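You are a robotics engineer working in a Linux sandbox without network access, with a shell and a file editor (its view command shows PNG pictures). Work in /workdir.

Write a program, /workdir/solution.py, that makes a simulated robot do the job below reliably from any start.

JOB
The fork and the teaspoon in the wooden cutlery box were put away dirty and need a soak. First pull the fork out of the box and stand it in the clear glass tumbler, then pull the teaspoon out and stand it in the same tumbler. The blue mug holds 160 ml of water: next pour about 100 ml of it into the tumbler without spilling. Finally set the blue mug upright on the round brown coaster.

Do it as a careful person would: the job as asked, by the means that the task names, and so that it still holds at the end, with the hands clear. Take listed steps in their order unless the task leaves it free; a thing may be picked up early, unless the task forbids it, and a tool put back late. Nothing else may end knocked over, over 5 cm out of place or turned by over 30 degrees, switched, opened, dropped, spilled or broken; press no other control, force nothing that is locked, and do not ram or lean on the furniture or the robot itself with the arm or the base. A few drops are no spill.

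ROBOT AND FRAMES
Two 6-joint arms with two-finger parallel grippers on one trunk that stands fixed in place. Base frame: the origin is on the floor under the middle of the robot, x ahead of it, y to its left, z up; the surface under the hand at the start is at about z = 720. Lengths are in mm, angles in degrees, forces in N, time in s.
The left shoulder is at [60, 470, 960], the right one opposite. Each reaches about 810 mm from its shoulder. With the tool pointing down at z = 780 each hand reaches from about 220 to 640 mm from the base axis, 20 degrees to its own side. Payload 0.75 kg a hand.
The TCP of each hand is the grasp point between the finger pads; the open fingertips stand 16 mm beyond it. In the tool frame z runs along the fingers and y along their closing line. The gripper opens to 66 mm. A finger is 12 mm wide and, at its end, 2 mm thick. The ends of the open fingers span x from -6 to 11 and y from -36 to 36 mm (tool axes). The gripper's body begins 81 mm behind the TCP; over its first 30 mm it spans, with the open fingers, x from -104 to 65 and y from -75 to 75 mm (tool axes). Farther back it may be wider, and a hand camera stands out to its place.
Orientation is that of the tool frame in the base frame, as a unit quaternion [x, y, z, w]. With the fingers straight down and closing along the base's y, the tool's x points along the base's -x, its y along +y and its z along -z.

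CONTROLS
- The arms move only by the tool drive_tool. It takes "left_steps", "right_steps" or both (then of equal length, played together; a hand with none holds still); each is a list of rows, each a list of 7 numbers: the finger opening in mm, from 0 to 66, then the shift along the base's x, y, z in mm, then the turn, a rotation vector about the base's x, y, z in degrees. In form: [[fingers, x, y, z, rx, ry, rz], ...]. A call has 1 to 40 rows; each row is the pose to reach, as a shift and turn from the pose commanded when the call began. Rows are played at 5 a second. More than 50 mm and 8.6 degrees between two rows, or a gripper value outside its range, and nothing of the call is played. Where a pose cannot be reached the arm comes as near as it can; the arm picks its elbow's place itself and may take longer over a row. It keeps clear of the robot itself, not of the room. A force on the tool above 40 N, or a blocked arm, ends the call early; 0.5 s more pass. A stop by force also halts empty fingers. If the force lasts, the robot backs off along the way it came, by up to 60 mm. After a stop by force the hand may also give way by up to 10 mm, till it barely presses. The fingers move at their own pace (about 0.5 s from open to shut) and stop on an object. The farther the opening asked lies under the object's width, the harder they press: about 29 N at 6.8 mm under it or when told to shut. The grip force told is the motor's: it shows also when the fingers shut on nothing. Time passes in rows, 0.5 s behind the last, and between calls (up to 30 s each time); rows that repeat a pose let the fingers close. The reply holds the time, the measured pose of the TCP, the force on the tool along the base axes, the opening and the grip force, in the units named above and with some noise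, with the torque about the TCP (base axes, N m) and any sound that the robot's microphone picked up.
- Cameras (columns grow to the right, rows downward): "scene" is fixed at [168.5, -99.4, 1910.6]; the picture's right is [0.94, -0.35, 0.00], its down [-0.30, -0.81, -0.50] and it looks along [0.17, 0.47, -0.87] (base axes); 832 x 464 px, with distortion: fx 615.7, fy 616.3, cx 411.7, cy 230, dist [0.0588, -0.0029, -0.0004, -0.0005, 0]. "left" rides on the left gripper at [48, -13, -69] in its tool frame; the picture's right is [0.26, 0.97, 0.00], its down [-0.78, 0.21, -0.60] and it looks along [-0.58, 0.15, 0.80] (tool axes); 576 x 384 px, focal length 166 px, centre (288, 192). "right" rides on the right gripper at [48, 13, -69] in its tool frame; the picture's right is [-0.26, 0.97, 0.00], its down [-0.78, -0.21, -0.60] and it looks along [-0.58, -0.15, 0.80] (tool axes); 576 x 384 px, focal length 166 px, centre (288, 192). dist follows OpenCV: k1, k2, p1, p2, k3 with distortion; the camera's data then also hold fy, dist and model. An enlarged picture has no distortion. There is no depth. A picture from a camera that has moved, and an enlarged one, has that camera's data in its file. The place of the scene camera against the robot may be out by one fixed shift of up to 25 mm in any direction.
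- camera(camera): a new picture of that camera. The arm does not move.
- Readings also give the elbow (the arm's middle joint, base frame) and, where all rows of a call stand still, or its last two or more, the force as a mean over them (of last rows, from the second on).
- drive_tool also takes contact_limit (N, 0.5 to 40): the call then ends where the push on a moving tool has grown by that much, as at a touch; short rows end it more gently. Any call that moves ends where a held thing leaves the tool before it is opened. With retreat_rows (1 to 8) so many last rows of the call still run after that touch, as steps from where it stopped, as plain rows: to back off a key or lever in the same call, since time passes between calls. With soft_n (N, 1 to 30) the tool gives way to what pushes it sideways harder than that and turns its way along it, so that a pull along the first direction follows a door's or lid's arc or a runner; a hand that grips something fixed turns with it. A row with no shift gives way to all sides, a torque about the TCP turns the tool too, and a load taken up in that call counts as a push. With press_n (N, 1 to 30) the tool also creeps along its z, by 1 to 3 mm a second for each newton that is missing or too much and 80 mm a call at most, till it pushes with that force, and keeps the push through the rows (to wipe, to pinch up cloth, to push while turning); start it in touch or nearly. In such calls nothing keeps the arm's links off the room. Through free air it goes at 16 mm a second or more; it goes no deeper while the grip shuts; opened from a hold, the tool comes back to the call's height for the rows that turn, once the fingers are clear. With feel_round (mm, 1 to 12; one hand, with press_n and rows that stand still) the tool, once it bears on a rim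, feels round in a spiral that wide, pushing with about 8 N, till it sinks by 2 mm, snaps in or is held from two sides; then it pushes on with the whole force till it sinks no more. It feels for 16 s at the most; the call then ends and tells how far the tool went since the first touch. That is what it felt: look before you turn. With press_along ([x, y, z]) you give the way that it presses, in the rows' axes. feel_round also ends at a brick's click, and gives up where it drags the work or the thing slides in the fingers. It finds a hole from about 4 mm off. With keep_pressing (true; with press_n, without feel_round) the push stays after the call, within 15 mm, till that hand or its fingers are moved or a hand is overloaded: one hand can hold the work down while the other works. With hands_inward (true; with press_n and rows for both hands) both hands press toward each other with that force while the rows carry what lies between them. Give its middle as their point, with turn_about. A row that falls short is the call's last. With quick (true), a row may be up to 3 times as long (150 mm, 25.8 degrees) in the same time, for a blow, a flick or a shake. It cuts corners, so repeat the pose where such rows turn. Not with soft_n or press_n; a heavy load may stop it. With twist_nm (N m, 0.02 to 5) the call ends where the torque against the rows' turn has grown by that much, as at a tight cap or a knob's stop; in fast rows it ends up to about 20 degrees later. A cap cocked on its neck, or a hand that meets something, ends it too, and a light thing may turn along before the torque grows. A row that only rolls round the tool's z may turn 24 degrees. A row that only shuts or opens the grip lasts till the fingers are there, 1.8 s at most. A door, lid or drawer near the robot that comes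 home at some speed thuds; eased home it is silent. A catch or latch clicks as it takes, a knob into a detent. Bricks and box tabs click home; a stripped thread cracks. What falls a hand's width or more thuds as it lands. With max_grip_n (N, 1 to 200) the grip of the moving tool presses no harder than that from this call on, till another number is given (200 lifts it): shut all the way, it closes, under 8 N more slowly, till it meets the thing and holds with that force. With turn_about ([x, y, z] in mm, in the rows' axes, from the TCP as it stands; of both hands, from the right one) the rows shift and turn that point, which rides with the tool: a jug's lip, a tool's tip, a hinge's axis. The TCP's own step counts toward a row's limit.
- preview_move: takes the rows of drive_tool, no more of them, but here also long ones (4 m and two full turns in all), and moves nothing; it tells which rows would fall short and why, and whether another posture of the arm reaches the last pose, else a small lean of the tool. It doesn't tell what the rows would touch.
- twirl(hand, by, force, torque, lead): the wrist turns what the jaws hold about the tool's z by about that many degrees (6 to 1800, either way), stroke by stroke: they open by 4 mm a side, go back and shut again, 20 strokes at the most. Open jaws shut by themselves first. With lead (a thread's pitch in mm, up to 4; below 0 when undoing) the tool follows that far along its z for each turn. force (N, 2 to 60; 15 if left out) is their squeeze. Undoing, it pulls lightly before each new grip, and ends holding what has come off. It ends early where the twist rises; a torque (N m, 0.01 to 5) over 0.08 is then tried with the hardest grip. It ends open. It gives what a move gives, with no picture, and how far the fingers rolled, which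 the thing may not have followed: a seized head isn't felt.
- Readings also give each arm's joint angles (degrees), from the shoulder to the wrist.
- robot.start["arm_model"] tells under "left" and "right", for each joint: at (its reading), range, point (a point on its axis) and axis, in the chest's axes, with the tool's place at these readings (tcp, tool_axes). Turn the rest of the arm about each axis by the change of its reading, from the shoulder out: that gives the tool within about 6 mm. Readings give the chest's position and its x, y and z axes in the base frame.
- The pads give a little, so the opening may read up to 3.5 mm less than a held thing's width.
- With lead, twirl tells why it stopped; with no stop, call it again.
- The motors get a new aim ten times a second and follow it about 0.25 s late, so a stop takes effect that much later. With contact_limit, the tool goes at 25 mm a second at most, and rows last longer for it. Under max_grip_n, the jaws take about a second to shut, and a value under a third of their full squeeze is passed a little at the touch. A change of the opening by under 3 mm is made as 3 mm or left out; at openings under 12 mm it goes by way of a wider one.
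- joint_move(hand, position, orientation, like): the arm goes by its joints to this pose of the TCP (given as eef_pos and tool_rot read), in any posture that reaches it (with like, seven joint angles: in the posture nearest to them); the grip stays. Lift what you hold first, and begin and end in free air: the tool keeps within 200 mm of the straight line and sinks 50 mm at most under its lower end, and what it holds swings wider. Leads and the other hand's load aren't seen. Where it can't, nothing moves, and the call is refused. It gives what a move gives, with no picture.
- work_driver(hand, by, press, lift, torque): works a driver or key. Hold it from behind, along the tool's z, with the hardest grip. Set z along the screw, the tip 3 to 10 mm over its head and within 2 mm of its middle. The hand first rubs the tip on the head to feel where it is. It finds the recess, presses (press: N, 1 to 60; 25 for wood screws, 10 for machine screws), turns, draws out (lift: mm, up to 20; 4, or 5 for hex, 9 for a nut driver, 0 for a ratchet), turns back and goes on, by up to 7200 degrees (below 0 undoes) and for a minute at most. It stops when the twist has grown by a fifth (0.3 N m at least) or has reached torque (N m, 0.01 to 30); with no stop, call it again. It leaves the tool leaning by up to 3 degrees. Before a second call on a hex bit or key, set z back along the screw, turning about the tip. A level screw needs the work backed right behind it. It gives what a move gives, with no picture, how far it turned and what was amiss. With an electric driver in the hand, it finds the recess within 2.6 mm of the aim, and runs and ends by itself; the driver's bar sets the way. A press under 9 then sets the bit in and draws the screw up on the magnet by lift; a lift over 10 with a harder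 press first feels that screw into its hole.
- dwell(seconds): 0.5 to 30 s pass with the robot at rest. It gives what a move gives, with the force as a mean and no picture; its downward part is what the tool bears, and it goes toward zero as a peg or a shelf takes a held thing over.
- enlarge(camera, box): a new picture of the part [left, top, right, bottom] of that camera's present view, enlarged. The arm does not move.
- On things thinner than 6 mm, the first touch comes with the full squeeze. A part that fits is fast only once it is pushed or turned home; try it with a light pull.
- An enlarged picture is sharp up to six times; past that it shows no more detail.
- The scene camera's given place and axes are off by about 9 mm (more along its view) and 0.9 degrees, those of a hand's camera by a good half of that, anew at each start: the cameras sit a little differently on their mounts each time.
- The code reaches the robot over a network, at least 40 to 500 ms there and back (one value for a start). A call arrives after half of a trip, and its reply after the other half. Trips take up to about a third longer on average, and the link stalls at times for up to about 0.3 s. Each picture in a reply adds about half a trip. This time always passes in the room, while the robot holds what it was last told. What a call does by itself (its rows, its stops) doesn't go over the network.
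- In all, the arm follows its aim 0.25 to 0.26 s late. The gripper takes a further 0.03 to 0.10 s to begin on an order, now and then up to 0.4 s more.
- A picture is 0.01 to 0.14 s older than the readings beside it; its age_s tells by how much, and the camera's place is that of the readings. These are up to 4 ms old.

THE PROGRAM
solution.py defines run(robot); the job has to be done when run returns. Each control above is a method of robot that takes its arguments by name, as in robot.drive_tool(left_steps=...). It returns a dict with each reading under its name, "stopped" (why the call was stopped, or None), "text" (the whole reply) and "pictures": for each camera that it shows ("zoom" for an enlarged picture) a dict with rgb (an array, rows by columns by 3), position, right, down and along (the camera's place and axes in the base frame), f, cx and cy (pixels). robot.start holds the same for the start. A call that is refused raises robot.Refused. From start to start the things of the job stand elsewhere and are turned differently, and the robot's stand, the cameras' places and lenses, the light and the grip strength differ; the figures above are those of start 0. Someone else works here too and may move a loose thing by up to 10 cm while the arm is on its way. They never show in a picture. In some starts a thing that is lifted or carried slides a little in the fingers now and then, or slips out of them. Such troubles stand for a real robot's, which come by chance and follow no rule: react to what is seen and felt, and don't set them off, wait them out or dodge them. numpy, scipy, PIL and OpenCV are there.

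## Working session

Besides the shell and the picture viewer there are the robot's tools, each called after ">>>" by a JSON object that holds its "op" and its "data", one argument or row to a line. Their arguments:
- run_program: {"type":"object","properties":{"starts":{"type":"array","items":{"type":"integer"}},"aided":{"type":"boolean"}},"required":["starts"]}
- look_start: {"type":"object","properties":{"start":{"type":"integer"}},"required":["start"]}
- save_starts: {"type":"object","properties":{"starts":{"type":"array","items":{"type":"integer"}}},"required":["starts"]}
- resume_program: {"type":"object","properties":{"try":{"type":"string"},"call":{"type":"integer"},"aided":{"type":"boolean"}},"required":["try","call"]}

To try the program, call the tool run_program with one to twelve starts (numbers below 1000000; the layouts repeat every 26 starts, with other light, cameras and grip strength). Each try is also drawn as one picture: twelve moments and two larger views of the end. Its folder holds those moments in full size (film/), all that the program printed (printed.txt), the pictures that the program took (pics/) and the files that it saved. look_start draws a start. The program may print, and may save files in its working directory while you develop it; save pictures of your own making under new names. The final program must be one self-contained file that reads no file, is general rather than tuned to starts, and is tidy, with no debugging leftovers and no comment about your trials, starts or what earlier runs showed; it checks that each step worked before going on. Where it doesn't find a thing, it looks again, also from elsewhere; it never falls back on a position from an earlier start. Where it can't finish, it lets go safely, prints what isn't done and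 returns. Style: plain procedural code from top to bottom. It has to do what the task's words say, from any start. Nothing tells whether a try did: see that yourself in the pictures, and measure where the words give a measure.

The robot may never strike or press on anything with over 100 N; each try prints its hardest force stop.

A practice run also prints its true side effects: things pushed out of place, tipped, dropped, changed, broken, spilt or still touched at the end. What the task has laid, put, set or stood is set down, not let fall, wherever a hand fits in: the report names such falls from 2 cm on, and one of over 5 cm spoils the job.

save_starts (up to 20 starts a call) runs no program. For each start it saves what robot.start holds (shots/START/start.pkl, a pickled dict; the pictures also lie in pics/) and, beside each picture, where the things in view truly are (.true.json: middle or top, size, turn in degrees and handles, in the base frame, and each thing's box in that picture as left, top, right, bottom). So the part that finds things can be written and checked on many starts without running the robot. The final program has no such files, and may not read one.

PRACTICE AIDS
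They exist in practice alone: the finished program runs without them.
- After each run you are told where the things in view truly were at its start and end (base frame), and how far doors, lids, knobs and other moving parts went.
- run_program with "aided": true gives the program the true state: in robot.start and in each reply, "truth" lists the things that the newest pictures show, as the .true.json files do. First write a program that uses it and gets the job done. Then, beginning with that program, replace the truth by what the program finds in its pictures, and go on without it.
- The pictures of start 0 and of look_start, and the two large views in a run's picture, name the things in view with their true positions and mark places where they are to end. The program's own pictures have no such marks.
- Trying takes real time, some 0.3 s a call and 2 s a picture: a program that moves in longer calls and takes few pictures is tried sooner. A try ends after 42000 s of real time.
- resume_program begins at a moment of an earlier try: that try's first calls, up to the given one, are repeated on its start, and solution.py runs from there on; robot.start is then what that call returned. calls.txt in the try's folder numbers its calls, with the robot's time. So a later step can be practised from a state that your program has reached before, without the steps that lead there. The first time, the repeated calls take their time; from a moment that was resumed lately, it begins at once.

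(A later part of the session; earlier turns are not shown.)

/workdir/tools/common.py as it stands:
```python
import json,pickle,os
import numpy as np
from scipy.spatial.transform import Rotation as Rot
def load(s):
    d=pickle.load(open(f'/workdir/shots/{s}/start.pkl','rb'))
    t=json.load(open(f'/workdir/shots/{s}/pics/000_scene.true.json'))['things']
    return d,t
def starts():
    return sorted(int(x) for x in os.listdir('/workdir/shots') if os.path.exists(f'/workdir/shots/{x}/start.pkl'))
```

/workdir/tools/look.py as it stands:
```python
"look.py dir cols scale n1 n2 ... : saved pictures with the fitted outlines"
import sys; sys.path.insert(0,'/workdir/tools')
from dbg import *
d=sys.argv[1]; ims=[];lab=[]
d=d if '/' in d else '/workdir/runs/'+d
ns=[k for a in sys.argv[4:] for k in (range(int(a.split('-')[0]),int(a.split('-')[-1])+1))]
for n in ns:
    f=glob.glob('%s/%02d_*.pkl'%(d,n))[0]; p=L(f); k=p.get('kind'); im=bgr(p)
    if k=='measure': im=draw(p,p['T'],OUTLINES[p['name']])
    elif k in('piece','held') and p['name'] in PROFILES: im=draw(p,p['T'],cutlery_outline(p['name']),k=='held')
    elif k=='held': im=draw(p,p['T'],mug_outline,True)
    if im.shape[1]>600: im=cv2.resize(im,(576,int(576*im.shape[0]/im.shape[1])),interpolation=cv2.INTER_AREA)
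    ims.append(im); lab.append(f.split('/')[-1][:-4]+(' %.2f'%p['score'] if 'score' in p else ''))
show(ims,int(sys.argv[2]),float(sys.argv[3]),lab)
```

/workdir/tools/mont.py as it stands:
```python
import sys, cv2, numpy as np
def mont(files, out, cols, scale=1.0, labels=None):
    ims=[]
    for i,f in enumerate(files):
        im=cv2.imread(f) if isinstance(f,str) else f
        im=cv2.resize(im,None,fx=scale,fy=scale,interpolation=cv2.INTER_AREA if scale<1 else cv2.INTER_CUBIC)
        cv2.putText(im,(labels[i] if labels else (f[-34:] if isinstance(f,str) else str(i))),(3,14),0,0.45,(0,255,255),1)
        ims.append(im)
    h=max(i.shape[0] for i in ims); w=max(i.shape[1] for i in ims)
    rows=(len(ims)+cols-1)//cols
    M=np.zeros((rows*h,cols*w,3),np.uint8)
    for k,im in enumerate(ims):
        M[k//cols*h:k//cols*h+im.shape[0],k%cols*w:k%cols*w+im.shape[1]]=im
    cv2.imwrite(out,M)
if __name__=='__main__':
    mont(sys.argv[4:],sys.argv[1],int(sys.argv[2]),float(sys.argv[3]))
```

```bash
cd /workdir && cat src/d_find.py
```

```text
# ---------------------------------------------------------------- finding the things

def mug_outline(viewer):
    """The rim's near white-to-blue border, and its far outer edge, each with the bluer side on its right."""
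    toward = bearing(viewer)
    return np.concatenate([ring(38.3, 94.6, toward - 105, toward + 105, 43),
                           ring(39.8, 93.4, toward + 270, toward + 90, 37)])


def tumbler_outline(viewer):
    return np.concatenate([ring(39.6, 91), ring(37.5, 91), ring(33.5, TUMBLER_FLOOR),
                           flanks(viewer, (36, 8), (39.3, 85))])


def coaster_outline(viewer):
    return ring(50, 4, count=81)


def cutlery_outline(name, first=0, last=None):
    """An outline maker for the part of a piece between two rows of its profile."""
    y, z, half = PROFILES[name].T
    parts = [dashes(np.c_[side * half, y, z][first:last], 2.5) for side in (1, -1)]
    if name == "fork" and last is None:
        parts += [dashes(np.c_[side * half / 3, y, z][8:], 2.5) for side in (1, -1)]
    return lambda viewer: np.concatenate(parts)


OUTLINES = {"box": box_outline, "tumbler": tumbler_outline, "mug": mug_outline, "coaster": coaster_outline}
GOOD_FIT = {"box": 0.42, "tumbler": 0.36, "mug": 0.4, "coaster": 0.42}
TOPS = {"box": (52, 95), "tumbler": (38.5, 91), "mug": (37.5, 94), "coaster": (50, 4),
        "kettle": (57, 217), "jar": (33, 164)}


def likeness(pic, name, spots):
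    """How much the picture looks like the thing standing at each of these poses, by edges and colours."""
    seen_from = (undo(eye(pic, rig["errors"])) @ spots).astype(np.float32)

    def colours(radius, height):
        return sample(tones(pic), pixels(pic, placed(seen_from, ring(radius, height, count=13)[:, 0])))

    def ramp(value, low, high):
        return np.clip((value - low) / (high - low), 0, 1)

    if name == "box":
        fits = agreement(pic, *strokes(pic, seen_from, box_outline(Z)[::2]), 1.5).mean(-1)
        inside = colours(27, 95)
        return (fits + 0.1) * ramp(inside[..., 1].mean(1), 0.1, 0.25) * ramp(
            np.median(colours(100, 30)[..., 0], 1) - inside[..., 0].mean(1), 0.05, 0.45)
    radius, height = TOPS[name]
    fits = agreement(pic, *strokes(pic, seen_from, ring(radius, height, count=25)), 1.5).mean(-1) + 0.1
    inside, outside = colours(0.65 * radius, height), np.median(colours(1.45 * radius, height), 1)
    blue = ramp(-inside[..., 1], 0.2, 0.45).mean(1)
    if name == "jar":
        return fits * blue**2
    if name == "kettle":
        return fits * ramp(inside[..., 0].mean(1), 4.4, 4.1) * ramp(np.abs(inside[..., 1]).mean(1), 0.3, 0.15)
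    if name == "mug":
        wall = ramp(-colours(39, 60)[..., 1], 0.15, 0.4).mean(1)
        return fits * ramp(wall, 0, 0.25) * ramp(blue, 0.4, 0.1) * ramp(inside[..., 1].mean(1), 0.4, 0.25)
    redder = np.median(inside[..., 2], 1) - outside[:, 2]
    if name == "coaster":
        return fits * ramp(redder, 0.04, 0.16) * ramp(inside[..., 0].std(1), 0.3, 0.15)
    return fits * ramp(redder, 0.16, 0.06) * ramp(inside[..., 1].mean(1), 0.1, 0.3)


def candidates(pics, name, around, reach, slack=1):
    """The three likeliest poses of a thing within reach (x, y) of a pose, each with its likeness.

    The pictures may disagree by slack steps of the search.
    """
    xs, ys = (np.arange(-half, half + 1, 6.0) for half in reach)
    x, y = grid(xs, ys)
    spots = shifted(around, np.c_[x, y, 0 * x])
    maps = []
    for pic in pics:
        tops = placed(undo(true_pose(pic["joints"], rig["errors"])), place(spots) + TOPS[name][1] * Z)
        maps.append(np.float32(likeness(pic, name, spots) * unhidden(tops, blinds())).reshape(len(xs), -1))
    spread = np.sort([cv2.dilate(one, np.ones((2 * slack + 1,) * 2, np.uint8)) for one in maps], 0)
    total = (0.8 * spread[-2:].mean(0) + 0.2 * np.max(maps, 0)).ravel()
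    found = []
    for _ in range(3):
        best = total.argmax()
        found.append((spots[best], total[best]))
        total[np.hypot(x - x[best], y - y[best]) < 60] = -1
    return found


def upright(T, height):
    """The pose stood upright about its point at this height."""
    return pose(placed(T, height * Z) - height * Z, spin(Z, bearing(T[:, 0])))


def handle_bearing(pic, mug):
    """The way the mug's handle points: where blue shows beside the body."""
    ways = np.arange(0, 360, 3.0)
    points = placed(spin_poses(ways), np.array([(50, 0, 82), (62, 0, 78), (71, 0, 66), (73, 0, 52), (70, 0, 38),
                                                (61, 0, 26), (50, 0, 19.0)]))
    viewer = place(eye(pic, rig["errors"])) - place(mug)
    share = (np.linspace(0, MUG_HEIGHT, 12) - points[..., 2:]) / (viewer[2] - points[..., 2:])
    free = size(points[..., None, :2] + share[..., None] * (viewer - points)[..., None, :2]).min(-1) > 42
    blue = np.clip(-sample(tones(pic), project(pic, points + place(mug)))[..., 1] / 0.15, -1, 1)
    votes = (free * (blue + 0.3)).sum(1)
    return ways[sum(np.roll(votes, step) for step in (-1, 0, 1)).argmax()]


def surround(name, T, margin):
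    """Points that frame a thing in a picture."""
    half, top = {"box": (62, 150), "coaster": (50, 6), "mug": (52, 95)}.get(name, (42, 95))
    return placed(T, np.concatenate([ring(half + margin, z, count=9)[:, 0] for z in (0, top)]))


def in_view(outline_from, T):
    """An outline maker that leaves out what the fingers and their load hide of a thing at T in the tool frame."""
    def visible(viewer):
        pieces = outline_from(viewer)
        seen = unhidden(placed(T, pieces[:, 0]), blinds())
        return pieces[seen] if seen.mean() > 0.3 else pieces
    return visible


def measure(name, guess, doubt=6.0, learn=False):
    """Fit a thing standing near the guess in a new close picture. Returns the picture, or None if it isn't there."""
    pic = close_view(surround(name, guess, 20 + 1.2 * doubt))
    height, tilt = (0.3, 0.1) if learn else (2.0, 0.6)
    spread = [doubt, doubt, height, tilt, tilt, min(doubt, 10) / 1.5 if name == "box" else 0.01] if doubt else None
    T, score = fit([marked_blue(pic) if name == "mug" else pic], in_view(OUTLINES[name], undo(tool()) @ guess),
                   guess, spread, tries=12000 if name == "box" else 4000,
                   learn_above=GOOD_FIT[name] + 0.05 if learn else None)
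    note("measure", name, T, score, pic, guess)
    if score < GOOD_FIT[name]:
        return None
    T = upright(T, TOPS[name][1])
    world.update({piece: T @ undo(world[name]) @ world[piece] for piece in inside if inside[piece] == name})
    world[name] = T
    return pic


def still_there(name):
    """Measure a thing again from where the hand is. False only where it should be in view and is not."""
    seen = unhidden(placed(undo(tool()) @ world[name], ring(*TOPS[name])[:, 0]), blinds())
    note("seen", name, seen.mean())
    return seen.mean() < 0.45 or measure(name, world[name], 4) is not None


def without(pic, names):
    """A copy of a picture that lacks the edges of these pieces of cutlery, or of the tumbler's rim."""
    pic = {key: value for key, value in pic.items() if key != "edges"}
    for name in names:
        if name in PROFILES:
            y, z, half = PROFILES[name].T
            border = np.r_[np.c_[half, y, z], np.c_[-half, y, z][::-1]]
        else:
            border = np.r_[ring(39.6, 91), ring(37.5, 91, 360, 0)].reshape(-1, 3)
        border = [project(pic, placed(world[name], border)).round().astype(np.int32)]
        cv2.polylines(cv2.fillPoly(edges(pic, 0), border, 0), border, True, 0, 4)
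    return pic


def find_piece(pics, name, poses):
    """Fit a piece near the likeliest of many poses. Returns its pose and score."""
    pics = [without(pic, {"tumbler", *inside} - {name}) for pic in pics]
    outline, rough = cutlery_outline(name), 0
    for pic in pics:
        parts = np.array_split(undo(eye(pic, rig["errors"])) @ poses, 1 + len(poses) // 4000)
        rough += np.concatenate([agreement(pic, *strokes(pic, part, outline(Z)[::3]), 3.0).mean(-1) for part in parts])
    found = []
    for _ in range(5):
        best = poses[rough.argmax()]
        fits = [fit([pic], outline, best, [2.5, 2, 2, 2, 4, 4], tries=1800, blur=3.0, pivot=pose(spine(name)[7, :3]))
                for pic in pics]
        found.append((fits[0][0], np.mean([score for _, score in fits]), fits))
        rough[(size(place(poses) - place(best)) < 12) & (poses[:, :3, 0] @ best[:3, 0] > 0.5)] = -1
    T, score, fits = max(found, key=lambda result: result[1])
    for pic, one in zip(pics, fits):
        note("piece", name, *one, pic, T)
    return T, score


def note(*args):
    pass
```

```bash
cd /workdir && cat src/e_moves.py
```

```text
# ---------------------------------------------------------------- moving and looking

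def play(path, speed, spin_rate, weight=None):
    """Follow a path. In a stretched arm friction alone can read as a push, so there it goes on once, more slowly."""
    stopped = follow(path, speed, spin_rate, weight)
    if stopped and "force" in stopped and joints()[2] < 75:
        stopped = follow(path[size(path - joints()).argmin():], speed / 2, spin_rate / 2, weight)
    if stopped:
        raise Trouble("a move ended early: " + stopped)


def grip(*openings):
    rig["opening"] = openings[-1]
    drive([[opening, 0, 0, 0, 0, 0, 0] for opening in openings + openings[-1:]])


def pace():
    return (85.0, 20.0) if rig["held"] == "mug" else (120.0, 26.0)


def ways_to(goal):
    """Arched ways from here to a tool pose, each with its merit. A held mug tilts no more than at the ends."""
    u = np.linspace(0, 1, 25)
    s = (u * u * (3 - 2 * u))[:, None]
    direct = true_pose(joints() * (1 - s) + joints_for(goal) * s, rig["errors"])
    if rig["held"] == "mug":
        mugs = direct @ undo(rig["hold"])
        direct = levelled(mugs, np.interp(s[:, 0], [0, 1], tilt_of(mugs[[0, -1]])) + 3) @ rig["hold"]
    rise, inward = grid([0, 30, 60, 100, 150, 210], [0, 50, 110, -60])
    home = unit((shoulder() - place(direct)) * [1, 1, 0])
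    ways = shifted(direct, np.sin(np.pi * u)[:, None] * (rise[:, None, None] * Z + inward[:, None, None] * home))
    merits = rate(ways[:, 1:-1, None], rig["opening"], load_balls(), enough=45).mean(1)
    jerky = np.abs(np.diff(joints_for(ways), axis=1)).max((1, 2)) > 28
    return ways, merits - 1000 * jerky - 0.02 * np.hypot(rise, inward)


def travel(goal):
    ways, merits = ways_to(goal)
    if merits.max() < -60:
        raise Trouble("there is no free way for the arm")
    play(joints_for(ways[merits.argmax(), 1:]), *pace())


def slide(goal, speed=50.0, within=None):
    """Go straight to a tool pose, and creep after it until the tool is within so many millimetres."""
    play(joints_for(between(tool(), goal, 9)[1:]), speed, pace()[1])
    for _ in range(3 if within else 0):
        if size(place(tool()) - place(goal)) < within:
            break
        play(joints_for(goal)[None], 10.0, 4.0)
    note("slid", place(tool()) - place(goal)) if within else None


def vantage(name, T, avoid=(), near=None, slant=28, margin=15):
    """A tool pose with a free, slanting view of a thing, close to a posture and unlike those to avoid."""
    chance = np.random.default_rng(len(avoid))
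    heading, pitch, roll, up, across, distance = chance.uniform(-1, 1, (6, 2500))
    middle = place(T) + 0.7 * TOPS[name][1] * Z
    if rig["held"] == "mug":
        R = spin(Z, 180 * heading) @ axes(rig["hold"])
    else:
        R = facing(bearing(middle - shoulder()) + 60 * heading, 28 + 34 * pitch, 105 * roll)
    rays = rotated(R, unit(np.c_[0.3 * up - 0.08, across * (1.1 if rig["held"] else 0.4), np.ones(len(up))]))
    eyes = middle - rays * (310 + 80 * distance)[:, None]
    poses = pose(eyes - rotated(R, place(rig["lens"])), R)
    merit = rate(poses[:, None], rig["opening"], load_balls(), enough=45) * (poses[:, 2, 3] > TABLE + 235)
    poses, eyes, rays, distance, merit = (values[merit > 25] for values in (poses, eyes, rays, distance, merit))
    if not len(poses):
        raise Trouble("there is no place from which to see the " + name)
    points = placed(T, np.concatenate([ring(TOPS[name][0] + margin, z, count=9)[:, 0] for z in (3, TOPS[name][1])]))
    sight = points[:, None] + (eyes[:, None, None] - points[:, None]) * np.linspace(0.05, 0.8, 10)[:, None]
    seen = unhidden(placed(undo(poses), points), blinds()) & (
        gap(np.concatenate([sight, 0 * sight[..., :1]], -1), [name, "uncharted", *PROFILES]) > 0)
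    askew = np.abs(np.degrees(np.arccos(-rays[:, 2])) - (40 if name == "box" else slant))
    q = joints_for(poses)
    merit = (0.5 * merit + 150 * seen.mean(1) - 0.8 * askew - 0.02 * askew**2 - 5 * distance
             - (0.45 if rig["held"] == "mug" else 0.15) * size(q - (joints() if near is None else joints_for(near))))
    for other in avoid:
        merit += 0.6 * np.minimum(size(q - joints_for(other)), 85)
    for best in np.argsort(-merit)[:12]:
        if ways_to(poses[best])[1].max() > 0:
            break
    return poses[best]


def locate(name, guesses=None, doubt=6.0, near=None, learn=False):
    """Measure where a thing stands. Where it isn't at a guess, search wide pictures and look from elsewhere."""
    guesses, missed, used = guesses or [(world[name], 1.0)], [], []
    for _ in range(8):
        guess = max(guesses, key=lambda g: g[1] * 0.4**sum(size(place(g[0]) - m) < 25 for m in missed))[0]
        used.append(vantage(name, guess, used if missed and size(place(guess) - missed[-1]) < 25 else (), near))
        travel(used[-1])
        pic = measure(name, guess, doubt, learn)
        if pic is not None:
            if name == "mug":
                world[name] = pose(place(world[name]), spin(Z, handle_bearing(pic, world[name])))
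            return pic
        missed.append(place(guess))
        guesses += [found for found in candidates([wide_view()], name, guess, (132, 132)) if found[1] > 0.25]
        doubt = max(doubt, 10)
    raise Trouble("the %s was not found" % name)


def survey():
    """Calibrate the hand's camera on its own fingers, and take wide pictures of the table from above."""
    grip(OPEN)
    pic = wide_view()
    rig.update({key: pic[key] for key in ("lens", "f", "cx", "cy")})
    fit([pic], finger_outline, np.eye(4), [0.3, 0.3, 0.3, 0.1, 0.1, 0.1], True, learn_above=0.5)
    pics = []
    for inward, radius, pitch in ((-20, 290, -5), (10, 290, -8), (28, 270, 10), (48, 260, -10), (62, 270, -8),
                                  (70, 300, 10), (55, 380, -10)):
        heading = -SIDE[rig["hand"]] * inward
        T = pose(shoulder() * [1, 1, 0] + spin(Z, heading) @ [radius, 0, 1100], facing(heading, pitch))
        play(np.linspace(joints(), joints_for(T), 8)[1:], 170, 30)
        pics.append(wide_view())
    return pics


def guesses_in(pics, name, slack):
    middle = pose([430, 470 if rig["hand"] == "left" else -190, TABLE])
    return candidates(pics, name, middle, (264, 480), slack)


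def chart_table():
    """Choose the arm that has the things before it, calibrate it on the box, and find everything else."""
    for hand in ("left", "right"):
        take_hand(hand)
        park()
    for hand in ("right", "left", "right"):
        take_hand(hand)
        pics = survey()
        note("hand", [guesses_in(pics, name, 3)[0][1] for name in ("mug", "coaster", "box")], pics)
        if np.mean([guesses_in(pics, name, 3)[0][1] for name in ("mug", "coaster")]) > 0.45:
            break
        park()
    world.update(dict.fromkeys(("table", "stand", "uncharted"), pose(TABLE * Z)))
    world["arm's base"] = shifted(world["table"], shoulder() * [1, 1, 0])
    locate("box", guesses_in(pics, "box", 3), 18, learn=True)
    used = [tool()]
    for _ in range(3):
        world["wall"] = world["box"]
        used.append(vantage("box", world["box"], used))
        travel(used[-1])
        measure("box", world["box"], 0, learn=True)
    world["wall"] = world["box"]
    for name in PROFILES:
        world[name], inside[name] = world["box"] @ pose(IN_BOX[name]), "box"
    for name in ("kettle", "jar", "mug", "tumbler", "coaster"):
        spot, likely = guesses_in(pics, name, 1)[0]
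        note("likely", name, spot, likely)
        if likely > 0.36:
            world[name] = spot
    del world["uncharted"]
    for name in ("coaster", "mug", "tumbler"):
        locate(name, guesses_in(pics, name, 1), 10)
```

```bash
cd /workdir && cat src/f_job.py; cat v/dev.py; cat tools/build.py tools/lg.sh tools/ed.py
```

```text
def approach(name, planner):
    """Measure a thing, go to the start of the path planned to it, and look once more.

    Returns the path, corrected by that last look, and what else the planner chose.
    """
    for attempt in range(3):
        was = place(world[name])
        locate(name, near=planner()[0][0])
        moved = size(place(world[name]) - was) > 14
        if moved and name == "tumbler" and "tumbler" in inside.values():
            sight_in_tumbler([piece for piece in inside if inside[piece] == "tumbler"])
        (path, choice), planned = planner(), place(world[name])
        travel(path[0])
        if still_there(name) or (attempt and not moved):
            return shifted(path, place(world[name]) - planned), choice
    raise Trouble("the %s does not stay in its place" % name)


# ---------------------------------------------------------------- the fork and the teaspoon

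ABOVE_BOX = {"fork": 4, "teaspoon": 6}


def sight_in_box(name):
    """Fit the part of a piece that stands out of the box."""
    guess = world[name]
    frame = np.concatenate([spine(name)[6:, :3] + [x, 0, z] for x in (-30, 30) for z in (-20, 20)])
    pic = close_view(placed(guess, frame))
    T, score = fit([pic], in_view(cutlery_outline(name, ABOVE_BOX[name]), undo(tool()) @ guess), guess,
                   [2.5, 2, 2, 1.5, 2, 2.5])
    note("piece", name, T, score, pic, guess)
    return T, score


def sight_in_hand():
    """Fit the held piece in the fingers, where they don't hide it. Returns whether it was seen."""
    name, guess = rig["held"], undo(rig["hold"])
    points = spine(name)[:, :3]
    pic = close_view(placed(tool() @ guess, np.concatenate([points - [35, 15, 0], points + [35, 15, 0]])))
    T, score = fit([pic], in_view(cutlery_outline(name), guess), guess, [2, 1, 2.5, 4, 2.5, 2], True)
    note("held", name, T, score, pic, guess)
    if score > 0.5:
        rig["hold"] = undo(T)
    return score > 0.5


def sight_in_tumbler(names):
    """Look into the tumbler from two places and record how these pieces lean in it. Returns those that don't."""
    pics, used = [], []
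    for _ in range(2):
        used.append(vantage("tumbler", world["tumbler"], used, slant=10, margin=60))
        travel(used[-1])
        if measure("tumbler", world["tumbler"]) is None:
            locate("tumbler")
        pics.append(close_view(surround("tumbler", shifted(world["tumbler"], 55 * Z), 58)))
    toward, roll, lean, aside = grid(np.arange(0, 360, 3), [0, 40, 140, 180, -140, -40], [28, 34, 40], [-16, -8, 0, 8, 16])
    foot = np.c_[np.sqrt(37**2 - aside**2) - 78 * np.tan(np.radians(lean)), aside, 0 * aside + TUMBLER_FLOOR + 2]
    missing = []
    for name in names:
        T, score = find_piece(pics, name, leaning(name, toward, roll, lean, foot))
        if score > 0.3:
            world[name], inside[name] = T, "tumbler"
        else:
            missing.append(name)
    return missing


def take_piece(name):
    grip(CUTLERY_OPENING)
    path, hold = approach("box", lambda: plan_piece(name))
    note("grasp", name, joints_for(path[3]), "steep", np.degrees(np.arcsin(np.hypot(hold[1, 2], hold[2, 2]))).round())
    T, score = sight_in_box(name)
    if score < 0.35:
        raise Trouble("the %s is not where it was" % name)
    path = shifted(path, place(T) - place(world[name]))
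    slide(path[3], 40, 1.5)
    grip(20, 0)
    del world[name], inside[name]
    rig.update(held=name, hold=hold)
    play(joints_for(path[4:]), 60, 20)
    note("lifted", reading("grip_width"), reading("finger_force"))
    sight_in_hand()


def stand_piece(name):
    """Take a piece, stand it in the tumbler and see that it stays there."""
    if not rig["held"]:
        take_piece(name)
    path, way = approach("tumbler", plan_stand)
    pieces = path @ undo(rig["hold"])
    sight_in_hand()
    foot = spine(name)[0, :3]
    path = shifted(path, placed(pieces, foot) - placed(path @ undo(rig["hold"]), foot))
    note("stand", name, divmod(way, len(STAND_ROLLS[name])), joints_for(path[-1]))
    play(joints_for(path[:-1]), 50, 20)
    slide(path[-1], 35, 2.5)
    note("snap", "down", world["tumbler"], "tumbler")
    world[name] = tool() @ undo(rig["hold"])
    rig.update(held=None, hold=None)
    grip(14, 24, 36)
    slide(tool() @ pose([0, 0, -60]), 50)
    grip(OPEN)
    if sight_in_tumbler([piece for piece in PROFILES if piece == name or inside.get(piece) == "tumbler"]):
        raise Trouble("the %s does not stand in the tumbler" % name)


# ---------------------------------------------------------------- the mug

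WANTED = 100.0
# A brisk pour as shares of its swing, five a second, and the degrees it goes beyond the tilt that a slow pour needs.
# A slow trickle would leave the lip as scattered drops.
SWING = np.array([0.06, 0.19, 0.38, 0.57, 0.76, 0.91, 0.97, 1, 1, 0.94, 0.75, 0.5, 0.25, 0.06, 0, 0])
OVERSWING = 4.7


def volume(level, tilt):
    """Millilitres in the tilted mug under a surface that meets its axis at this height."""
    x = np.linspace(-1, 1, 101) * MUG_BORE
    depth = np.maximum(np.asarray(level)[..., None] - MUG_FLOOR + np.multiply.outer(np.tan(np.radians(tilt)), x), 0)
    return (2 * np.sqrt(MUG_BORE**2 - x**2) * depth).sum(-1) * (x[1] - x[0]) / 1000


def tilt_keeping(millilitres):
    tilts = np.arange(85.0, 0, -1)
    return np.interp(millilitres, volume(MUG_HEIGHT - MUG_BORE * np.tan(np.radians(tilts)), tilts), tilts)


def water_line(pic, mug):
    """The height at the mug's axis of the plane in which the wall turns cooler in colour, and how clear that step is."""
    viewer, up = place(undo(mug) @ eye(pic, rig["errors"])), mug[2, :3]
    wall, levels = ring(MUG_BORE, 0, count=121)[:, 0], np.arange(8, 80, 0.25)
    points = wall + (levels[:, None] - wall @ up / up[2])[..., None] * Z
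    mouth = points + (viewer - points) * (MUG_HEIGHT - points[..., 2:]) / (viewer[2] - points[..., 2:])
    seen = (size(mouth[..., :2]) < MUG_BORE - 1) & (np.abs(points[..., 2] - 51) < 41)
    seen &= unhidden(placed(undo(true_pose(pic["joints"], rig["errors"])) @ mug, points), finger_balls(rig["opening"]))
    warmth = sample(tones(pic), project(pic, placed(mug, points)))[..., 1]
    step = cv2.filter2D(warmth, -1, np.sign(np.arange(-10.0, 11))[:, None] / 10)
    seen = cv2.erode(seen.astype(np.uint8), np.ones((21, 1)))
    clear = (np.clip(step, -0.1, 0.1) * seen).sum(1) / np.maximum(seen.sum(1), 15)
    return levels[clear.argmax()], clear.max()


def water_in(pic, mug):
    level, clear = water_line(pic, mug)
    note("water", level, "%.3f tilt %.1f ml %.0f w %.1f" % (clear, tilt_of(mug), volume(level, tilt_of(mug)), reading("grip_width")))
    return float(volume(level, tilt_of(mug))) if clear > 0.012 else None


def sight_mug_in_hand():
    """Fit the mug, which can swing about the pinch, in the fingers. Returns the millilitres seen in it, or None."""
    guess, pinch = undo(rig["hold"]), place(rig["hold"] @ pose([4, 0, 6]))
    pic = close_view(placed(tool() @ guess, np.concatenate([ring(52, 95)[:, 0], ring(36, 8)[:, 0]])))
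    T, score = max((fit([marked_blue(pic)], in_view(mug_outline, guess), guess, spread, True, tries=12000, blur=5.0,
                        pivot=pose(pinch, spin(Z, bearing(pinch)))) for spread in ([1, 2, 3, 4, 3, 3], [1.5, 5, 8, 9, 7, 9])),
                   key=lambda result: result[1])
    note("held", "mug", T, score, pic, guess)
    if score < 0.45:
        raise Trouble("the mug is not seen in the fingers")
    rig.update(hold=undo(T), middle=placed(T, 42 * Z))
    return water_in(pic, tool() @ T)


def take_mug():
    grip(44)
    path, hold = approach("mug", plan_mug)
    note("grasp", "mug", joints_for(path[2]), "slant %.0f around %.0f" % (np.degrees(np.arcsin(hold[2, 0])), bearing(place(hold))), place(undo(hold)))
    slide(path[2], 35, 1.2)
    grip(34, 26, 20, 15, 0)
    rig.update(held="mug", hold=undo(world.pop("mug")) @ tool())
    sight_mug_in_hand()
    play(joints()[None], 10, 4, weight=1.0)
    slide(path[3], 25)
    sight_mug_in_hand()


def pour():
    """Take the mug and pour the wanted amount in a brisk swing, with another if the water line tells of too little."""
    if "full" not in water:
        full = water_in(locate("mug"), world["mug"])
        water.update(full=full or 160.0, poured=0.0)
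    if not rig["held"]:
        take_mug()
    heading = HEADINGS[approach("tumbler", plan_pour)[1]]

    def tilted(tilts):
        return joints_for(pour_poses(rig["hold"], heading, np.array(tilts)) @ rig["hold"])

    sight_mug_in_hand()
    play(tilted(np.linspace(HIGH_TILT, READY_TILT, 6)), 45, 10)
    note("pour", heading, tilted([READY_TILT, 75]).round().tolist())
    for _ in range(3):
        if water["poured"] > WANTED - 14:
            break
        before = sight_mug_in_hand()
        still_there("tumbler")
        play(tilted([READY_TILT]), 20, 8)
        peak = tilt_keeping(water["full"] - WANTED) + OVERSWING + bool(water["poured"]) * (WANTED - water["poured"]) / 8
        steps = np.vstack([joints(), tilted(READY_TILT + SWING * (peak - READY_TILT))])
        if perform(steps, np.ones(len(steps))):
            play(steps[-1:], 90, 28)
        after = sight_mug_in_hand()
        water["poured"] = water["full"] - after if after else WANTED
        note("poured", peak, water)
        note("snap", "poured", world["tumbler"], "tumbler")
    play(tilted(np.linspace(READY_TILT, HIGH_TILT, 6)), 45, 10)


def release_mug(path):
    """Lower the mug along a path till what is under it bears it, open the fingers and draw them out."""
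    slide(shifted(path[2], 12 * Z), 40, 2)
    slide(shifted(path[2], -1 * Z), 12)
    play(joints()[None], 10, 4, weight=0.0)
    note("snap", "set", world["coaster"], "coaster")
    world["mug"] = upright(path[2] @ undo(rig["hold"]), 0)
    rig.update(held=None, hold=None)
    grip(14, 22, 30)
    slide(tool() @ pose([0, 0, -55]), 40)
    grip(OPEN)


def set_mug_down():
    """Set the mug on the coaster and see that it stands in its middle."""
    if not rig["held"]:
        take_mug()
    mugs = approach("coaster", plan_setting)[0] @ undo(rig["hold"])
    sight_mug_in_hand()
    release_mug(mugs @ rig["hold"])
    water_in(locate("mug"), world["mug"])
    off = size((place(world["mug"]) - place(world["coaster"]))[:2])
    note("off", off)
    if off > 16:
        raise Trouble("the mug does not stand in the middle of the coaster")


# ---------------------------------------------------------------- the job

def run(robot):
    rig.update(robot=robot, readings=robot.start)
    chart_table()
    stand_piece("fork")
    stand_piece("teaspoon")
    pour()
    set_mug_down()
    sight_in_tumbler(PROFILES)
    park()
N=[0]
def keep(pic,tag,**kw):
    N[0]+=1; d={k:v for k,v in pic.items() if isinstance(k,str) and k not in('tones','edges')}
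    pickle.dump(dict(d,rig={k:v for k,v in rig.items() if k not in('robot','readings')},world=dict(world),**kw),open('%02d_%s.pkl'%(N[0],tag.replace(' ','_')),'wb')); return pic
LOG=open('log.txt','w')
def say(*a): print(*a,file=LOG,flush=True)
def note(kind,*a):
    head='%3d c%d t%d %s'%(N[0]+1,rig['robot'].n,rig['readings']['time_s'],kind)
    if kind in('measure','piece','held'):
        name,T,sc,pic,guess=a; keep(pic,kind+'_'+name,T=T,guess=guess,name=name,kind=kind,score=sc); d=undo(guess)@T
        say(head,name,'%.2f'%sc,place(T),'moved',place(d),turn_vector(axes(d)),rig['errors'][1:7] if name=='box' else '')
    elif kind=='hand':
        say(head,np.round(a[0],2).tolist()); [keep(p,'survey') for p in a[1]]
    elif kind=='pic': keep(a[1],a[0]); say(head,a[0])
    elif kind=='likely': say(head,a[0],place(a[1]),'%.2f'%a[2])
    elif kind=='snap':
        tag,T,name=a
        if SNAP: keep(wide_view(),tag,T=T,name=name,kind='snap'); keep(rig['robot'].enlarge(camera='scene',box=scene_box(place(T)+(0 if name in PROFILES else 90)*Z))['pictures']['zoom'],'scene')
        say(head,tag,place(tool()),'w',reading('grip_width'))
    else: say(head,*a)
SNAP=True
def scene_box(p,half=70):
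    pic=rig['robot'].start['pictures']['scene']; u,v=pixels(pic,placed(undo(camera_pose(pic)),p))
    u=np.clip(u,half*1.5,832-half*1.5); v=np.clip(v,half,464-half)
    return [int(u-half*1.5),int(v-half),int(u+half*1.5),int(v+half)]
_follow=follow
def follow(path,*a,**k):
    st=_follow(path,*a,**k)
    if st: say('     c%d follow'%rig['robot'].n,st and 'STOP' or '','err',path[-1]-joints(),'lever',levers(joints()).round(),'F',np.array(reading('force')).round(),'q',joints().round(),'w',reading('grip_width'),reading('finger_force'))
    return st
_run=run
def run(robot):
    import time; t=time.process_time()
    r=Rec(robot); r.say=say; r.held=lambda:rig.get('held')
    try: _run(r)
    except Exception as e:
        import traceback; say(traceback.format_exc()); print('FAILED',repr(e))
    finally: say('cpu %.0f'%(time.process_time()-t))
"build.py [extra.py] -> prog.py (all src parts) and a dev solution.py that records a tape"
import glob,sys
src=''.join(open(f).read() for f in sorted(glob.glob('/workdir/src/[a-z]_*.py')))
open('/workdir/tools/prog.py','w').write(src)
if len(sys.argv)>1 and sys.argv[1]=='final': open('/workdir/solution.py','w').write(src)
elif len(sys.argv)>1:
    open('/workdir/solution.py','w').write(src+'\n\nimport sys,pickle; sys.path.insert(0,"/workdir/tools")\nfrom rec import *\nfrom lay import things\n'+open(sys.argv[1]).read())
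#!/bin/bash
# lg.sh run_start from_pic [to_pic]
f=/workdir/runs/${1/_/_start}/log.txt
awk -v a=$2 -v b=${3:-999} '{ if ($1 ~ /^[0-9]+$/) n=$1; if (n>=a && n<=b) print }' $f | grep -v "likely\|File \|^    [a-z_(]\|\^\^\|Traceback\|^$\| seen " | sed 's/  */ /g; s/np.int64//g' | cut -c1-170
def sub(p,*pairs):
    s=open(p).read()
    for a,b in pairs:
        assert s.count(a)==1,(p,a,s.count(a)); s=s.replace(a,b)
    open(p,'w').write(s)
def cut(p,a,b,new):
    s=open(p).read(); i=s.index(a); j=s.index(b,i) if b else len(s); open(p,'w').write(s[:i]+new+s[j:])
```

```bash
cd /workdir && cat tools/lay.py; cat v/t6.py; cat v/t20.py; cat tools/rec.py; cat tools/look2.py; cat tools/calls.py; ls runs | tail -30; nproc
```

```text
import sys; sys.path.insert(0,'/workdir/tools')
from common import *
def layout(s):
    t=json.load(open(f'/workdir/shots/{s}/pics/000_scene.true.json'))['things']
    for c in('left','right'):
        t+=[x for x in json.load(open(f'/workdir/shots/{s}/pics/000_{c}.true.json'))['things'] if not any(x['name']==y['name'] and x['centre']==y['centre'] for y in t)]
    return things(t)
def things(t):
    L={}
    for x in sorted(t,key=lambda x:-x['centre'][1]):
        n=x['name']; c=np.array(x['centre'][:2])
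        if n=='mug':
            if 'mug' in L: L['white']=L['mug']
            d=np.array([np.cos(np.radians(x['yaw'])),np.sin(np.radians(x['yaw']))]); L['mug']=(*(c-19*d),x['yaw'])
        elif n=='kettle lid': d=c-x['pivot'][:2]; L['kettle']=(*c,np.degrees(np.arctan2(-d[1],-d[0])))
        elif n not in('lid','kettle','sugar bowl lid'): L[n]=(*c,x.get('yaw',0))
    return L
if __name__=='__main__':
    d,t=load(7); print(set(x['name'] for s in starts() for x in load(s)[1]))
    for s in range(26):
        if s in(13,23): continue
        L=layout(s); print(s,' '.join('%s(%d,%d%s)'%(k[:4],*L[k][:2],',%d'%L[k][2] if k in('mug','kettle','white') else '') for k in('fork','tumbler','mug','coaster','kettle','coffee jar','white','sugar bowl','water bottle') if k in L))
import sys,time; sys.path.insert(0,'tools')
from dbg import *
def setup(s):
    W=layout(s); take_hand('left' if s==0 else 'right'); world.clear(); inside.clear()
    rig['lens']=pickle.load(open('/workdir/runs/024_start%d/01_survey.pkl'%(0 if s==0 else 3),'rb'))['lens']
    if s==24: W['kettle']=(378,-316,0)
    P=lambda n,yaw=0:pose([*W[n][:2],720],spin(Z,yaw))
    f=P('fork',W['teaspoon'][2]+91); world['box']=world['wall']=f@pose([24,-23,0]); world['table']=world['stand']=pose([0,0,720])
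    for n in('tumbler','coaster','kettle'):
        if n in W: world[n]=P(n)
    if 'coffee jar' in W: world['jar']=P('coffee jar')
    world['mug']=P('mug',W['mug'][2])
    for n in PROFILES: world[n]=world['box']@pose(IN_BOX[n]); inside[n]='box'
    world["arm's base"] = shifted(world['table'], shoulder() * [1, 1, 0])
def cr(path,op,ign,load=None,lign=(),laden=0):
    q=joints_for(path); c=gap(arm_balls(path,op),ign).min()
    if load is not None: c=min(c,gap(carried(path,load),lign).min())
    return '%2.0f/%2.0f'%(min(c,99),np.minimum(q-LOWEST-laden*LADEN,HIGHEST-q).min())
if __name__=='__main__':
  for s in map(int,sys.argv[1:]) if sys.argv[1:] else range(26):
    if s in(13,23): continue
    setup(s); t=time.time(); out='%2d'%s
    try:
      for n in PROFILES:
        wi,hold=plan_piece(n); out+=' | %s g%s v%.1f'%(n[:4],cr(wi,42,[n]),unhidden(placed(undo(hold), spine(n)[:, :3]), finger_balls(3)).mean()); world.pop(n); inside.pop(n)
        sm,paths=stand_merits(n,hold[None]); j=sm.argmax(); R=STAND_ROLLS[n]
        out+=' s%s lean%4d/%4d'%(cr(paths[0,j],36,[n]),j//len(R)*15,R[j%len(R)])
        world[n]=leaning(n,j//len(R)*15,180*(abs(R[j%len(R)])>90),40,[-29,0,13])
      hold=mug_plans()[0][1]; pm,pp=pour_merits(hold[None]); sm,sp=setting_merits(hold[None]); load=carried(undo(hold),balls_of('mug'))
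      out+=' | mug g%s sl%3.0f pour %s hd%4d set %s'%(cr(taking_paths(hold),44,['mug'],laden=1),np.degrees(np.arccos(-hold[2,2]+-1e-9))*np.sign(place(undo(hold))[1])*-SIDE[rig['hand']],cr(pp[0,pm.argmax()],4,['mug'],load,['mug','tumbler'],1),HEADINGS[pm.argmax()],cr(sp[0,sm.argmax(),:3],4,['mug'],load,['mug','coaster','table'],1))
      print(out,joints_for(pp[0,pm.argmax(),-1]).round(),'%.1fs'%(time.time()-t))
    except Trouble as e: print(out,e)
import sys,re; sys.path.insert(0,'tools')
from dbg import *
def at(d,n):
    p=L(glob.glob('runs/%s/%02d_*.pkl'%(d,n))[0]); T=forward(p['joints'])[0]; h=rig['hand']
    rig['readings']={h+'_eef_pos':place(T),h+'_tool_rot':Rotation.from_matrix(axes(T)).as_quat()}
    return p
if __name__=='__main__':
    at('029_start0',52); print(joints())
    p=at('029_start0',53); print(joints())
    path,c=plan_pour(); print(HEADINGS[c],joints_for(path))
    ways,m=ways_to(path[0]); print(m.round()); w=ways[m.argmax()]; print(np.c_[joints_for(w),rate(w[:,None],0,load_balls(),enough=45)].round())
    at('029_start5',25); world['fork']=L(glob.glob('runs/029_start5/25_*')[0])['T']
    for k,v in world.items(): print(k,place(v),bearing(v[:,0]).round())
    holds,slant=mug_holds(); t=rate(taking_paths(holds),44,arm_ignores=['mug'],laden=True); print(np.sort(t)[-8:])
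    top=np.argsort(-t)[:8]; print(pour_merits(holds[top])[0].max(1),setting_merits(holds[top])[0].max(1),slant[top])
"dev wrapper: records every call and reply; replays them offline"
import pickle, types, numpy as np, time
np.set_printoptions(precision=1,suppress=True,linewidth=200)
def notes(r): return [l for l in r.get('text','').split('\n') if l and not l.startswith(('left_','right_','chest','time','left joints','right joints','picture','Picture'))]
class Rec:
    def __init__(s,robot):
        s.robot=robot; s.start=robot.start; s.Refused=robot.Refused; s.f=open('tape.pkl','wb'); pickle.dump(robot.start,s.f); s.n=0; s.seen={}; [s.seen.setdefault(x['name'],[]).append(np.array(x['centre'])) for x in robot.start.get('truth',[])]
    def __getattr__(s,name):
        def call(**kw):
            try: r=getattr(s.robot,name)(**kw)
            except s.Refused as e:
                pickle.dump((name,kw,str(e)),s.f); s.f.flush(); raise
            s.n+=1; pickle.dump((name,kw,{k:v for k,v in r.items() if k!='pictures'}),s.f); s.f.flush()
            for x in r.get('truth',[]):
                c=np.array(x['centre']); olds=s.seen.setdefault(x['name'],[]); i=np.argmin([np.linalg.norm(o-c) for o in olds]) if olds else -1
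                if i<0 or (x['name'] in('mug','lid') and np.linalg.norm(olds[i]-c)>125 and len(olds)<(2 if x['name']=='mug' else 3)): olds.append(c)
                elif np.linalg.norm(olds[i]-c)>4:
                    if x['name']!=s.held(): s.say('   TRUTH c%d'%s.n,x['name'],olds[i],'->',c,x.get('yaw'))
                    olds[i]=c
            if name=='drive_tool' and (r['stopped'] or 'out of reach' in r['text']): s.say('   [c%d t=%.0f]'%(s.n,r['time_s']),notes(r)[-1][:110])
            return r
        return call
def tape(d):
    f=open(d+'/tape.pkl','rb'); out=[]
    while True:
        try: out.append(pickle.load(f))
        except Exception: return out
class Play:
    class Refused(Exception): pass
    def __init__(s,d):
        s.t=tape(d); s.start=s.t[0]; s.n=0
    def __getattr__(s,name):
        def call(**kw):
            s.n+=1; n,k,r=s.t[s.n]
            if n!=name: raise SystemExit('diverged at %d: %s vs %s'%(s.n,name,n))
            if isinstance(r,str): raise s.Refused(r)
            return r
        return call
"look2.py cols scale dir:n,n-m dir:n ... : like look.py over several runs"
import sys; sys.path.insert(0,'/workdir/tools')
from dbg import *
def one(d,n):
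    f=glob.glob('/workdir/runs/%s/%02d_*.pkl'%(d,n))[0]; p=L(f); k=p.get('kind'); im=bgr(p)
    if k=='measure': im=draw(p,p['T'],OUTLINES[p['name']])
    elif k in('piece','held') and p['name'] in PROFILES: im=draw(p,p['T'],cutlery_outline(p['name']),k=='held')
    elif k=='held': im=draw(p,p['T'],mug_outline,True)
    if im.shape[1]>600: im=cv2.resize(im,(576,int(576*im.shape[0]/im.shape[1])),interpolation=cv2.INTER_AREA)
    return im,d.split('start')[1]+':'+f.split('/')[-1][:-4]+(' %.2f'%p['score'] if 'score' in p else '')
if __name__=='__main__':
    out=[one(a.split(':')[0].replace('_','_start'),k) for a in sys.argv[3:] for r in a.split(':')[1].split(',') for k in range(int(r.split('-')[0]),int(r.split('-')[-1])+1)]
    show([o[0] for o in out],int(sys.argv[1]),float(sys.argv[2]),[o[1] for o in out])
import sys; sys.path.insert(0,'/workdir/tools')
from dbg import *
t=tape('/workdir/runs/'+sys.argv[1]); h=sys.argv[4] if len(sys.argv)>4 else 'right'
for i in range(int(sys.argv[2]),min(len(t),int(sys.argv[3])+1)):
    n,k,r=t[i]
    if isinstance(r,str): print(i,n,r); continue
    if h+'_force' not in r: continue
    rows=np.array(k.get(h+'_steps',[[0]*7]))
    print(i,n[:5],'t%.0f'%r['time_s'],len(rows),rows[-1],np.array(r[h+'_eef_pos']),'F',np.array(r[h+'_force']),'w',r[h+'_grip_width'],np.array(r[h+'_joint angles'])[[0,1,3,4,5,6]].round())
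018_start3
019_start3
020_start3
021_start3
022_start3
023_start3
024_start0
024_start3
024_start9
025_start3
026_start3
027_start3
028_start3
029_start0
029_start1
029_start11
029_start2
029_start5
029_start8
030_start11
031_start26
031_start27
031_start29
031_start30
031_start31
031_start34
031_start37
031_start40
031_start50
031_start51
2
```

```bash
cd /workdir && python3 tools/lay.py; cat tools/dbg.py; df -h /workdir | tail -1; du -sh runs
```

```text
{'cutlery box', 'tea tin', 'tumbler', 'fork', 'lid', 'coffee jar', 'purple brochure page', 'silver pickup picture', 'black pickup picture', 'sugar bowl', 'water bottle', 'kettle base', 'kettle', 'large picture frame', 'spotted backing board', 'kettle lid', 'kettle switch', 'coaster', 'mug', 'sugar bowl lid', 'grey frame glass', 'teaspoon'}
0 fork(621,496) tumb(307,390) mug(261,606,57) coas(447,511) kett(416,215,-145)
1 fork(577,-63) tumb(265,-172) mug(312,123,-154) coas(451,-13) kett(346,-415,-150) coff(432,234) whit(282,365,-90) suga(577,193) wate(462,374)
2 fork(588,-307) tumb(276,-310) mug(349,-91,-180) coas(459,-224) kett(339,-493,-156) coff(470,2) whit(332,145,-95) suga(611,-52) wate(513,138)
3 fork(623,-145) tumb(276,-129) mug(352,106,-93) coas(416,-98) kett(390,-317,-151) coff(481,153) whit(333,286,-91) suga(626,111) wate(513,293)
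4 fork(584,-274) tumb(260,-237) mug(252,7,-73) coas(425,-271) kett(336,-489,-154) whit(323,174,-95) wate(503,170)
5 fork(602,-111) tumb(303,-107) mug(276,132,-164) coas(413,-36) kett(396,-364,-144) coff(427,169) whit(265,283,-84) wate(443,311)
6 fork(565,-181) tumb(332,-227) mug(283,-66,100) coas(400,-64) kett(357,-411,-144) coff(390,99) whit(227,213,-84) wate(405,241)
7 fork(609,-193) tumb(295,-243) mug(303,19,111) coas(485,-207) kett(398,-456,-146) coff(441,91) whit(281,210,-86) suga(589,63) wate(460,233)
8 fork(572,-134) tumb(451,-161) mug(268,11,-66) coas(429,-10) kett(311,-450,-153) coff(454,174) whit(316,318,-95) suga(594,121) wate(496,311)
9 fork(569,-257) tumb(241,-202) mug(241,-6,-87) coas(405,-92) kett(325,-455,-153) coff(443,48) whit(302,188,-94) suga(585,-1) wate(482,186)
10 fork(607,-203) tumb(317,-188) mug(320,10,105) coas(493,-166) kett(402,-451,-144) coff(431,76) whit(267,190,-84) suga(579,52) wate(445,219)
11 fork(525,-279) tumb(216,-238) mug(262,-13,-125) coas(406,-230) kett(478,-728,63) whit(276,177,-96) wate(457,167)
12 fork(586,-267) tumb(328,-230) mug(270,-37,-98) coas(430,-89) kett(352,-411,-151) coff(448,33) whit(301,166,-91) suga(592,-11) wate(481,172)
14 fork(584,-160) tumb(326,-133) mug(249,95,-111) coas(472,-159) kett(361,-400,-149) coff(428,132) whit(273,257,-88) suga(574,97) wate(453,273)
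15 fork(592,-247) tumb(265,-221) mug(251,-58,-96) coas(403,-97) kett(379,-431,-144) coff(417,33) whit(255,148,-84) suga(565,8) wate(433,176)
16 fork(582,-214) tumb(270,-119) mug(260,18,21) coas(428,-67) kett(358,-427,-149) coff(428,78) whit(274,204,-88) suga(575,42) wate(455,219)
17 fork(586,-173) tumb(234,-227) mug(301,47,-177) coas(459,-63) kett(350,-432,-152) coff(448,126) whit(301,260,-91) wate(481,265)
18 fork(569,-249) tumb(223,-219) mug(291,-26,-20) coas(440,-241) kett(329,-429,-153) coff(438,54) whit(294,192,-93) suga(581,7) wate(475,192)
19 fork(563,-269) tumb(272,-227) mug(229,-52,-15) coas(440,-171) kett(317,-430,-154) coff(443,39) whit(304,181,-95) suga(584,-13) wate(485,176)
20 fork(589,-177) tumb(414,-244) mug(271,-7,-74) coas(447,-37) kett(349,-439,-152) coff(454,124) whit(308,260,-92) suga(598,79) wate(489,263)
21 fork(588,-177) tumb(239,-173) mug(264,42,112) coas(455,-148) kett(377,-379,-144) coff(412,103) whit(249,217,-84) wate(427,246)
22 fork(608,-230) tumb(323,-204) mug(277,36,-78) coas(489,-240) kett(378,-416,-150) coff(462,66) whit(311,197,-90) suga(607,27) wate(491,206)
24 fork(609,-156) tumb(339,-121) mug(267,132,-86) coas(479,24) coff(463,140) whit(313,272,-90) suga(608,100) wate(494,280)
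25 fork(571,-155) tumb(432,-152) mug(318,-92,105) coas(430,-45) kett(352,-396,-148) coff(411,134) whit(255,257,-87) suga(558,101) wate(435,275)
import sys,pickle,glob
sys.path.insert(0,'/workdir/tools')
from prog import *
import prog
from mont import mont
from rec import tape,Play
from lay import layout
np.set_printoptions(precision=1,suppress=True,linewidth=200)
def L(f):
    pic=pickle.load(open(f,'rb'))
    if 'rig' in pic: rig.update(pic['rig'])
    if 'world' in pic: world.clear(); world.update(pic['world'])
    if len(rig.get('doubt',[]))==13: d=np.eye(19); d[6:,6:]=rig['doubt']; rig['doubt']=d
    return pic
def bgr(pic,gamma=0.7): return (255*(pic['rgb'][:,:,::-1]/255.)**gamma).astype(np.uint8).copy()
def draw(pic,T,outline,in_hand=False,im=None,col=(0,255,0),k=1):
    if im is None:
        im=bgr(pic); im=cv2.resize(im,None,fx=k,fy=k,interpolation=cv2.INTER_CUBIC)
    if callable(outline): outline=outline(place(undo(T)@eye(pic,rig['errors'],in_hand)))
    for a,b in (project(pic,placed(T,outline),in_hand)+.5)*k-.5:
        m=(a+b)/2; a=m+(a-m)*0.35; b=m+(b-m)*.35
        if np.abs(m).max()<5000: cv2.line(im,tuple((a*16).astype(int)),tuple((b*16).astype(int)),col,1,cv2.LINE_AA,4)
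    return im
def show(ims,cols=3,scale=1,labels=None): mont(ims,'/workdir/v/a.png',cols,scale,labels)
/dev/vda        252G  3.2G   78G   4% /
1.6G	runs
```

```bash
cd /workdir && tools/lg.sh 031_30 40; python3 tools/look2.py 2 1 031_30:43-45
```

```text
 40 c129 t259 piece teaspoon 0.27 [ 301. -192.9 840.9] moved [0. 0. 0.] [0. 0. 0.] 
 41 c129 t259 piece teaspoon 0.40 [ 305.6 -190.9 843.3] moved [2.4 3.8 3.2] [5.4 0.9 1.3] 
 42 c132 t266 measure mug 0.81 [259.1 7.7 724.1] moved [-0.8 1.6 0.4] [0.8 0.6 0. ] 
 43 c132 t266 water 50.0 0.064 tilt 0.0 ml 163 w 65.5
 43 c136 t275 measure mug 0.79 [260.2 7.4 723.4] moved [-2.3 -0.4 -0.7] [-0.3 1. 0. ] 
 44 c139 t281 measure mug 0.74 [258.3 8. 723.4] moved [-1.8 -0. 0. ] [0.6 0.3 0. ] 
 45 c139 t281 grasp mug [67.4 37.3 86.5 -0.3 57.3 92.5] slant -0 around -38 [ 1. 35.3 75. ]
 45 c143 t289 slid [ 0.5 -0.3 -2.8]
 45 c146 t292 held mug 0.40 [-0.2 37.2 72. ] moved [0.3 2.5 0.3] [ 1.3 -0.5 -0.3] 
cpu 25
```

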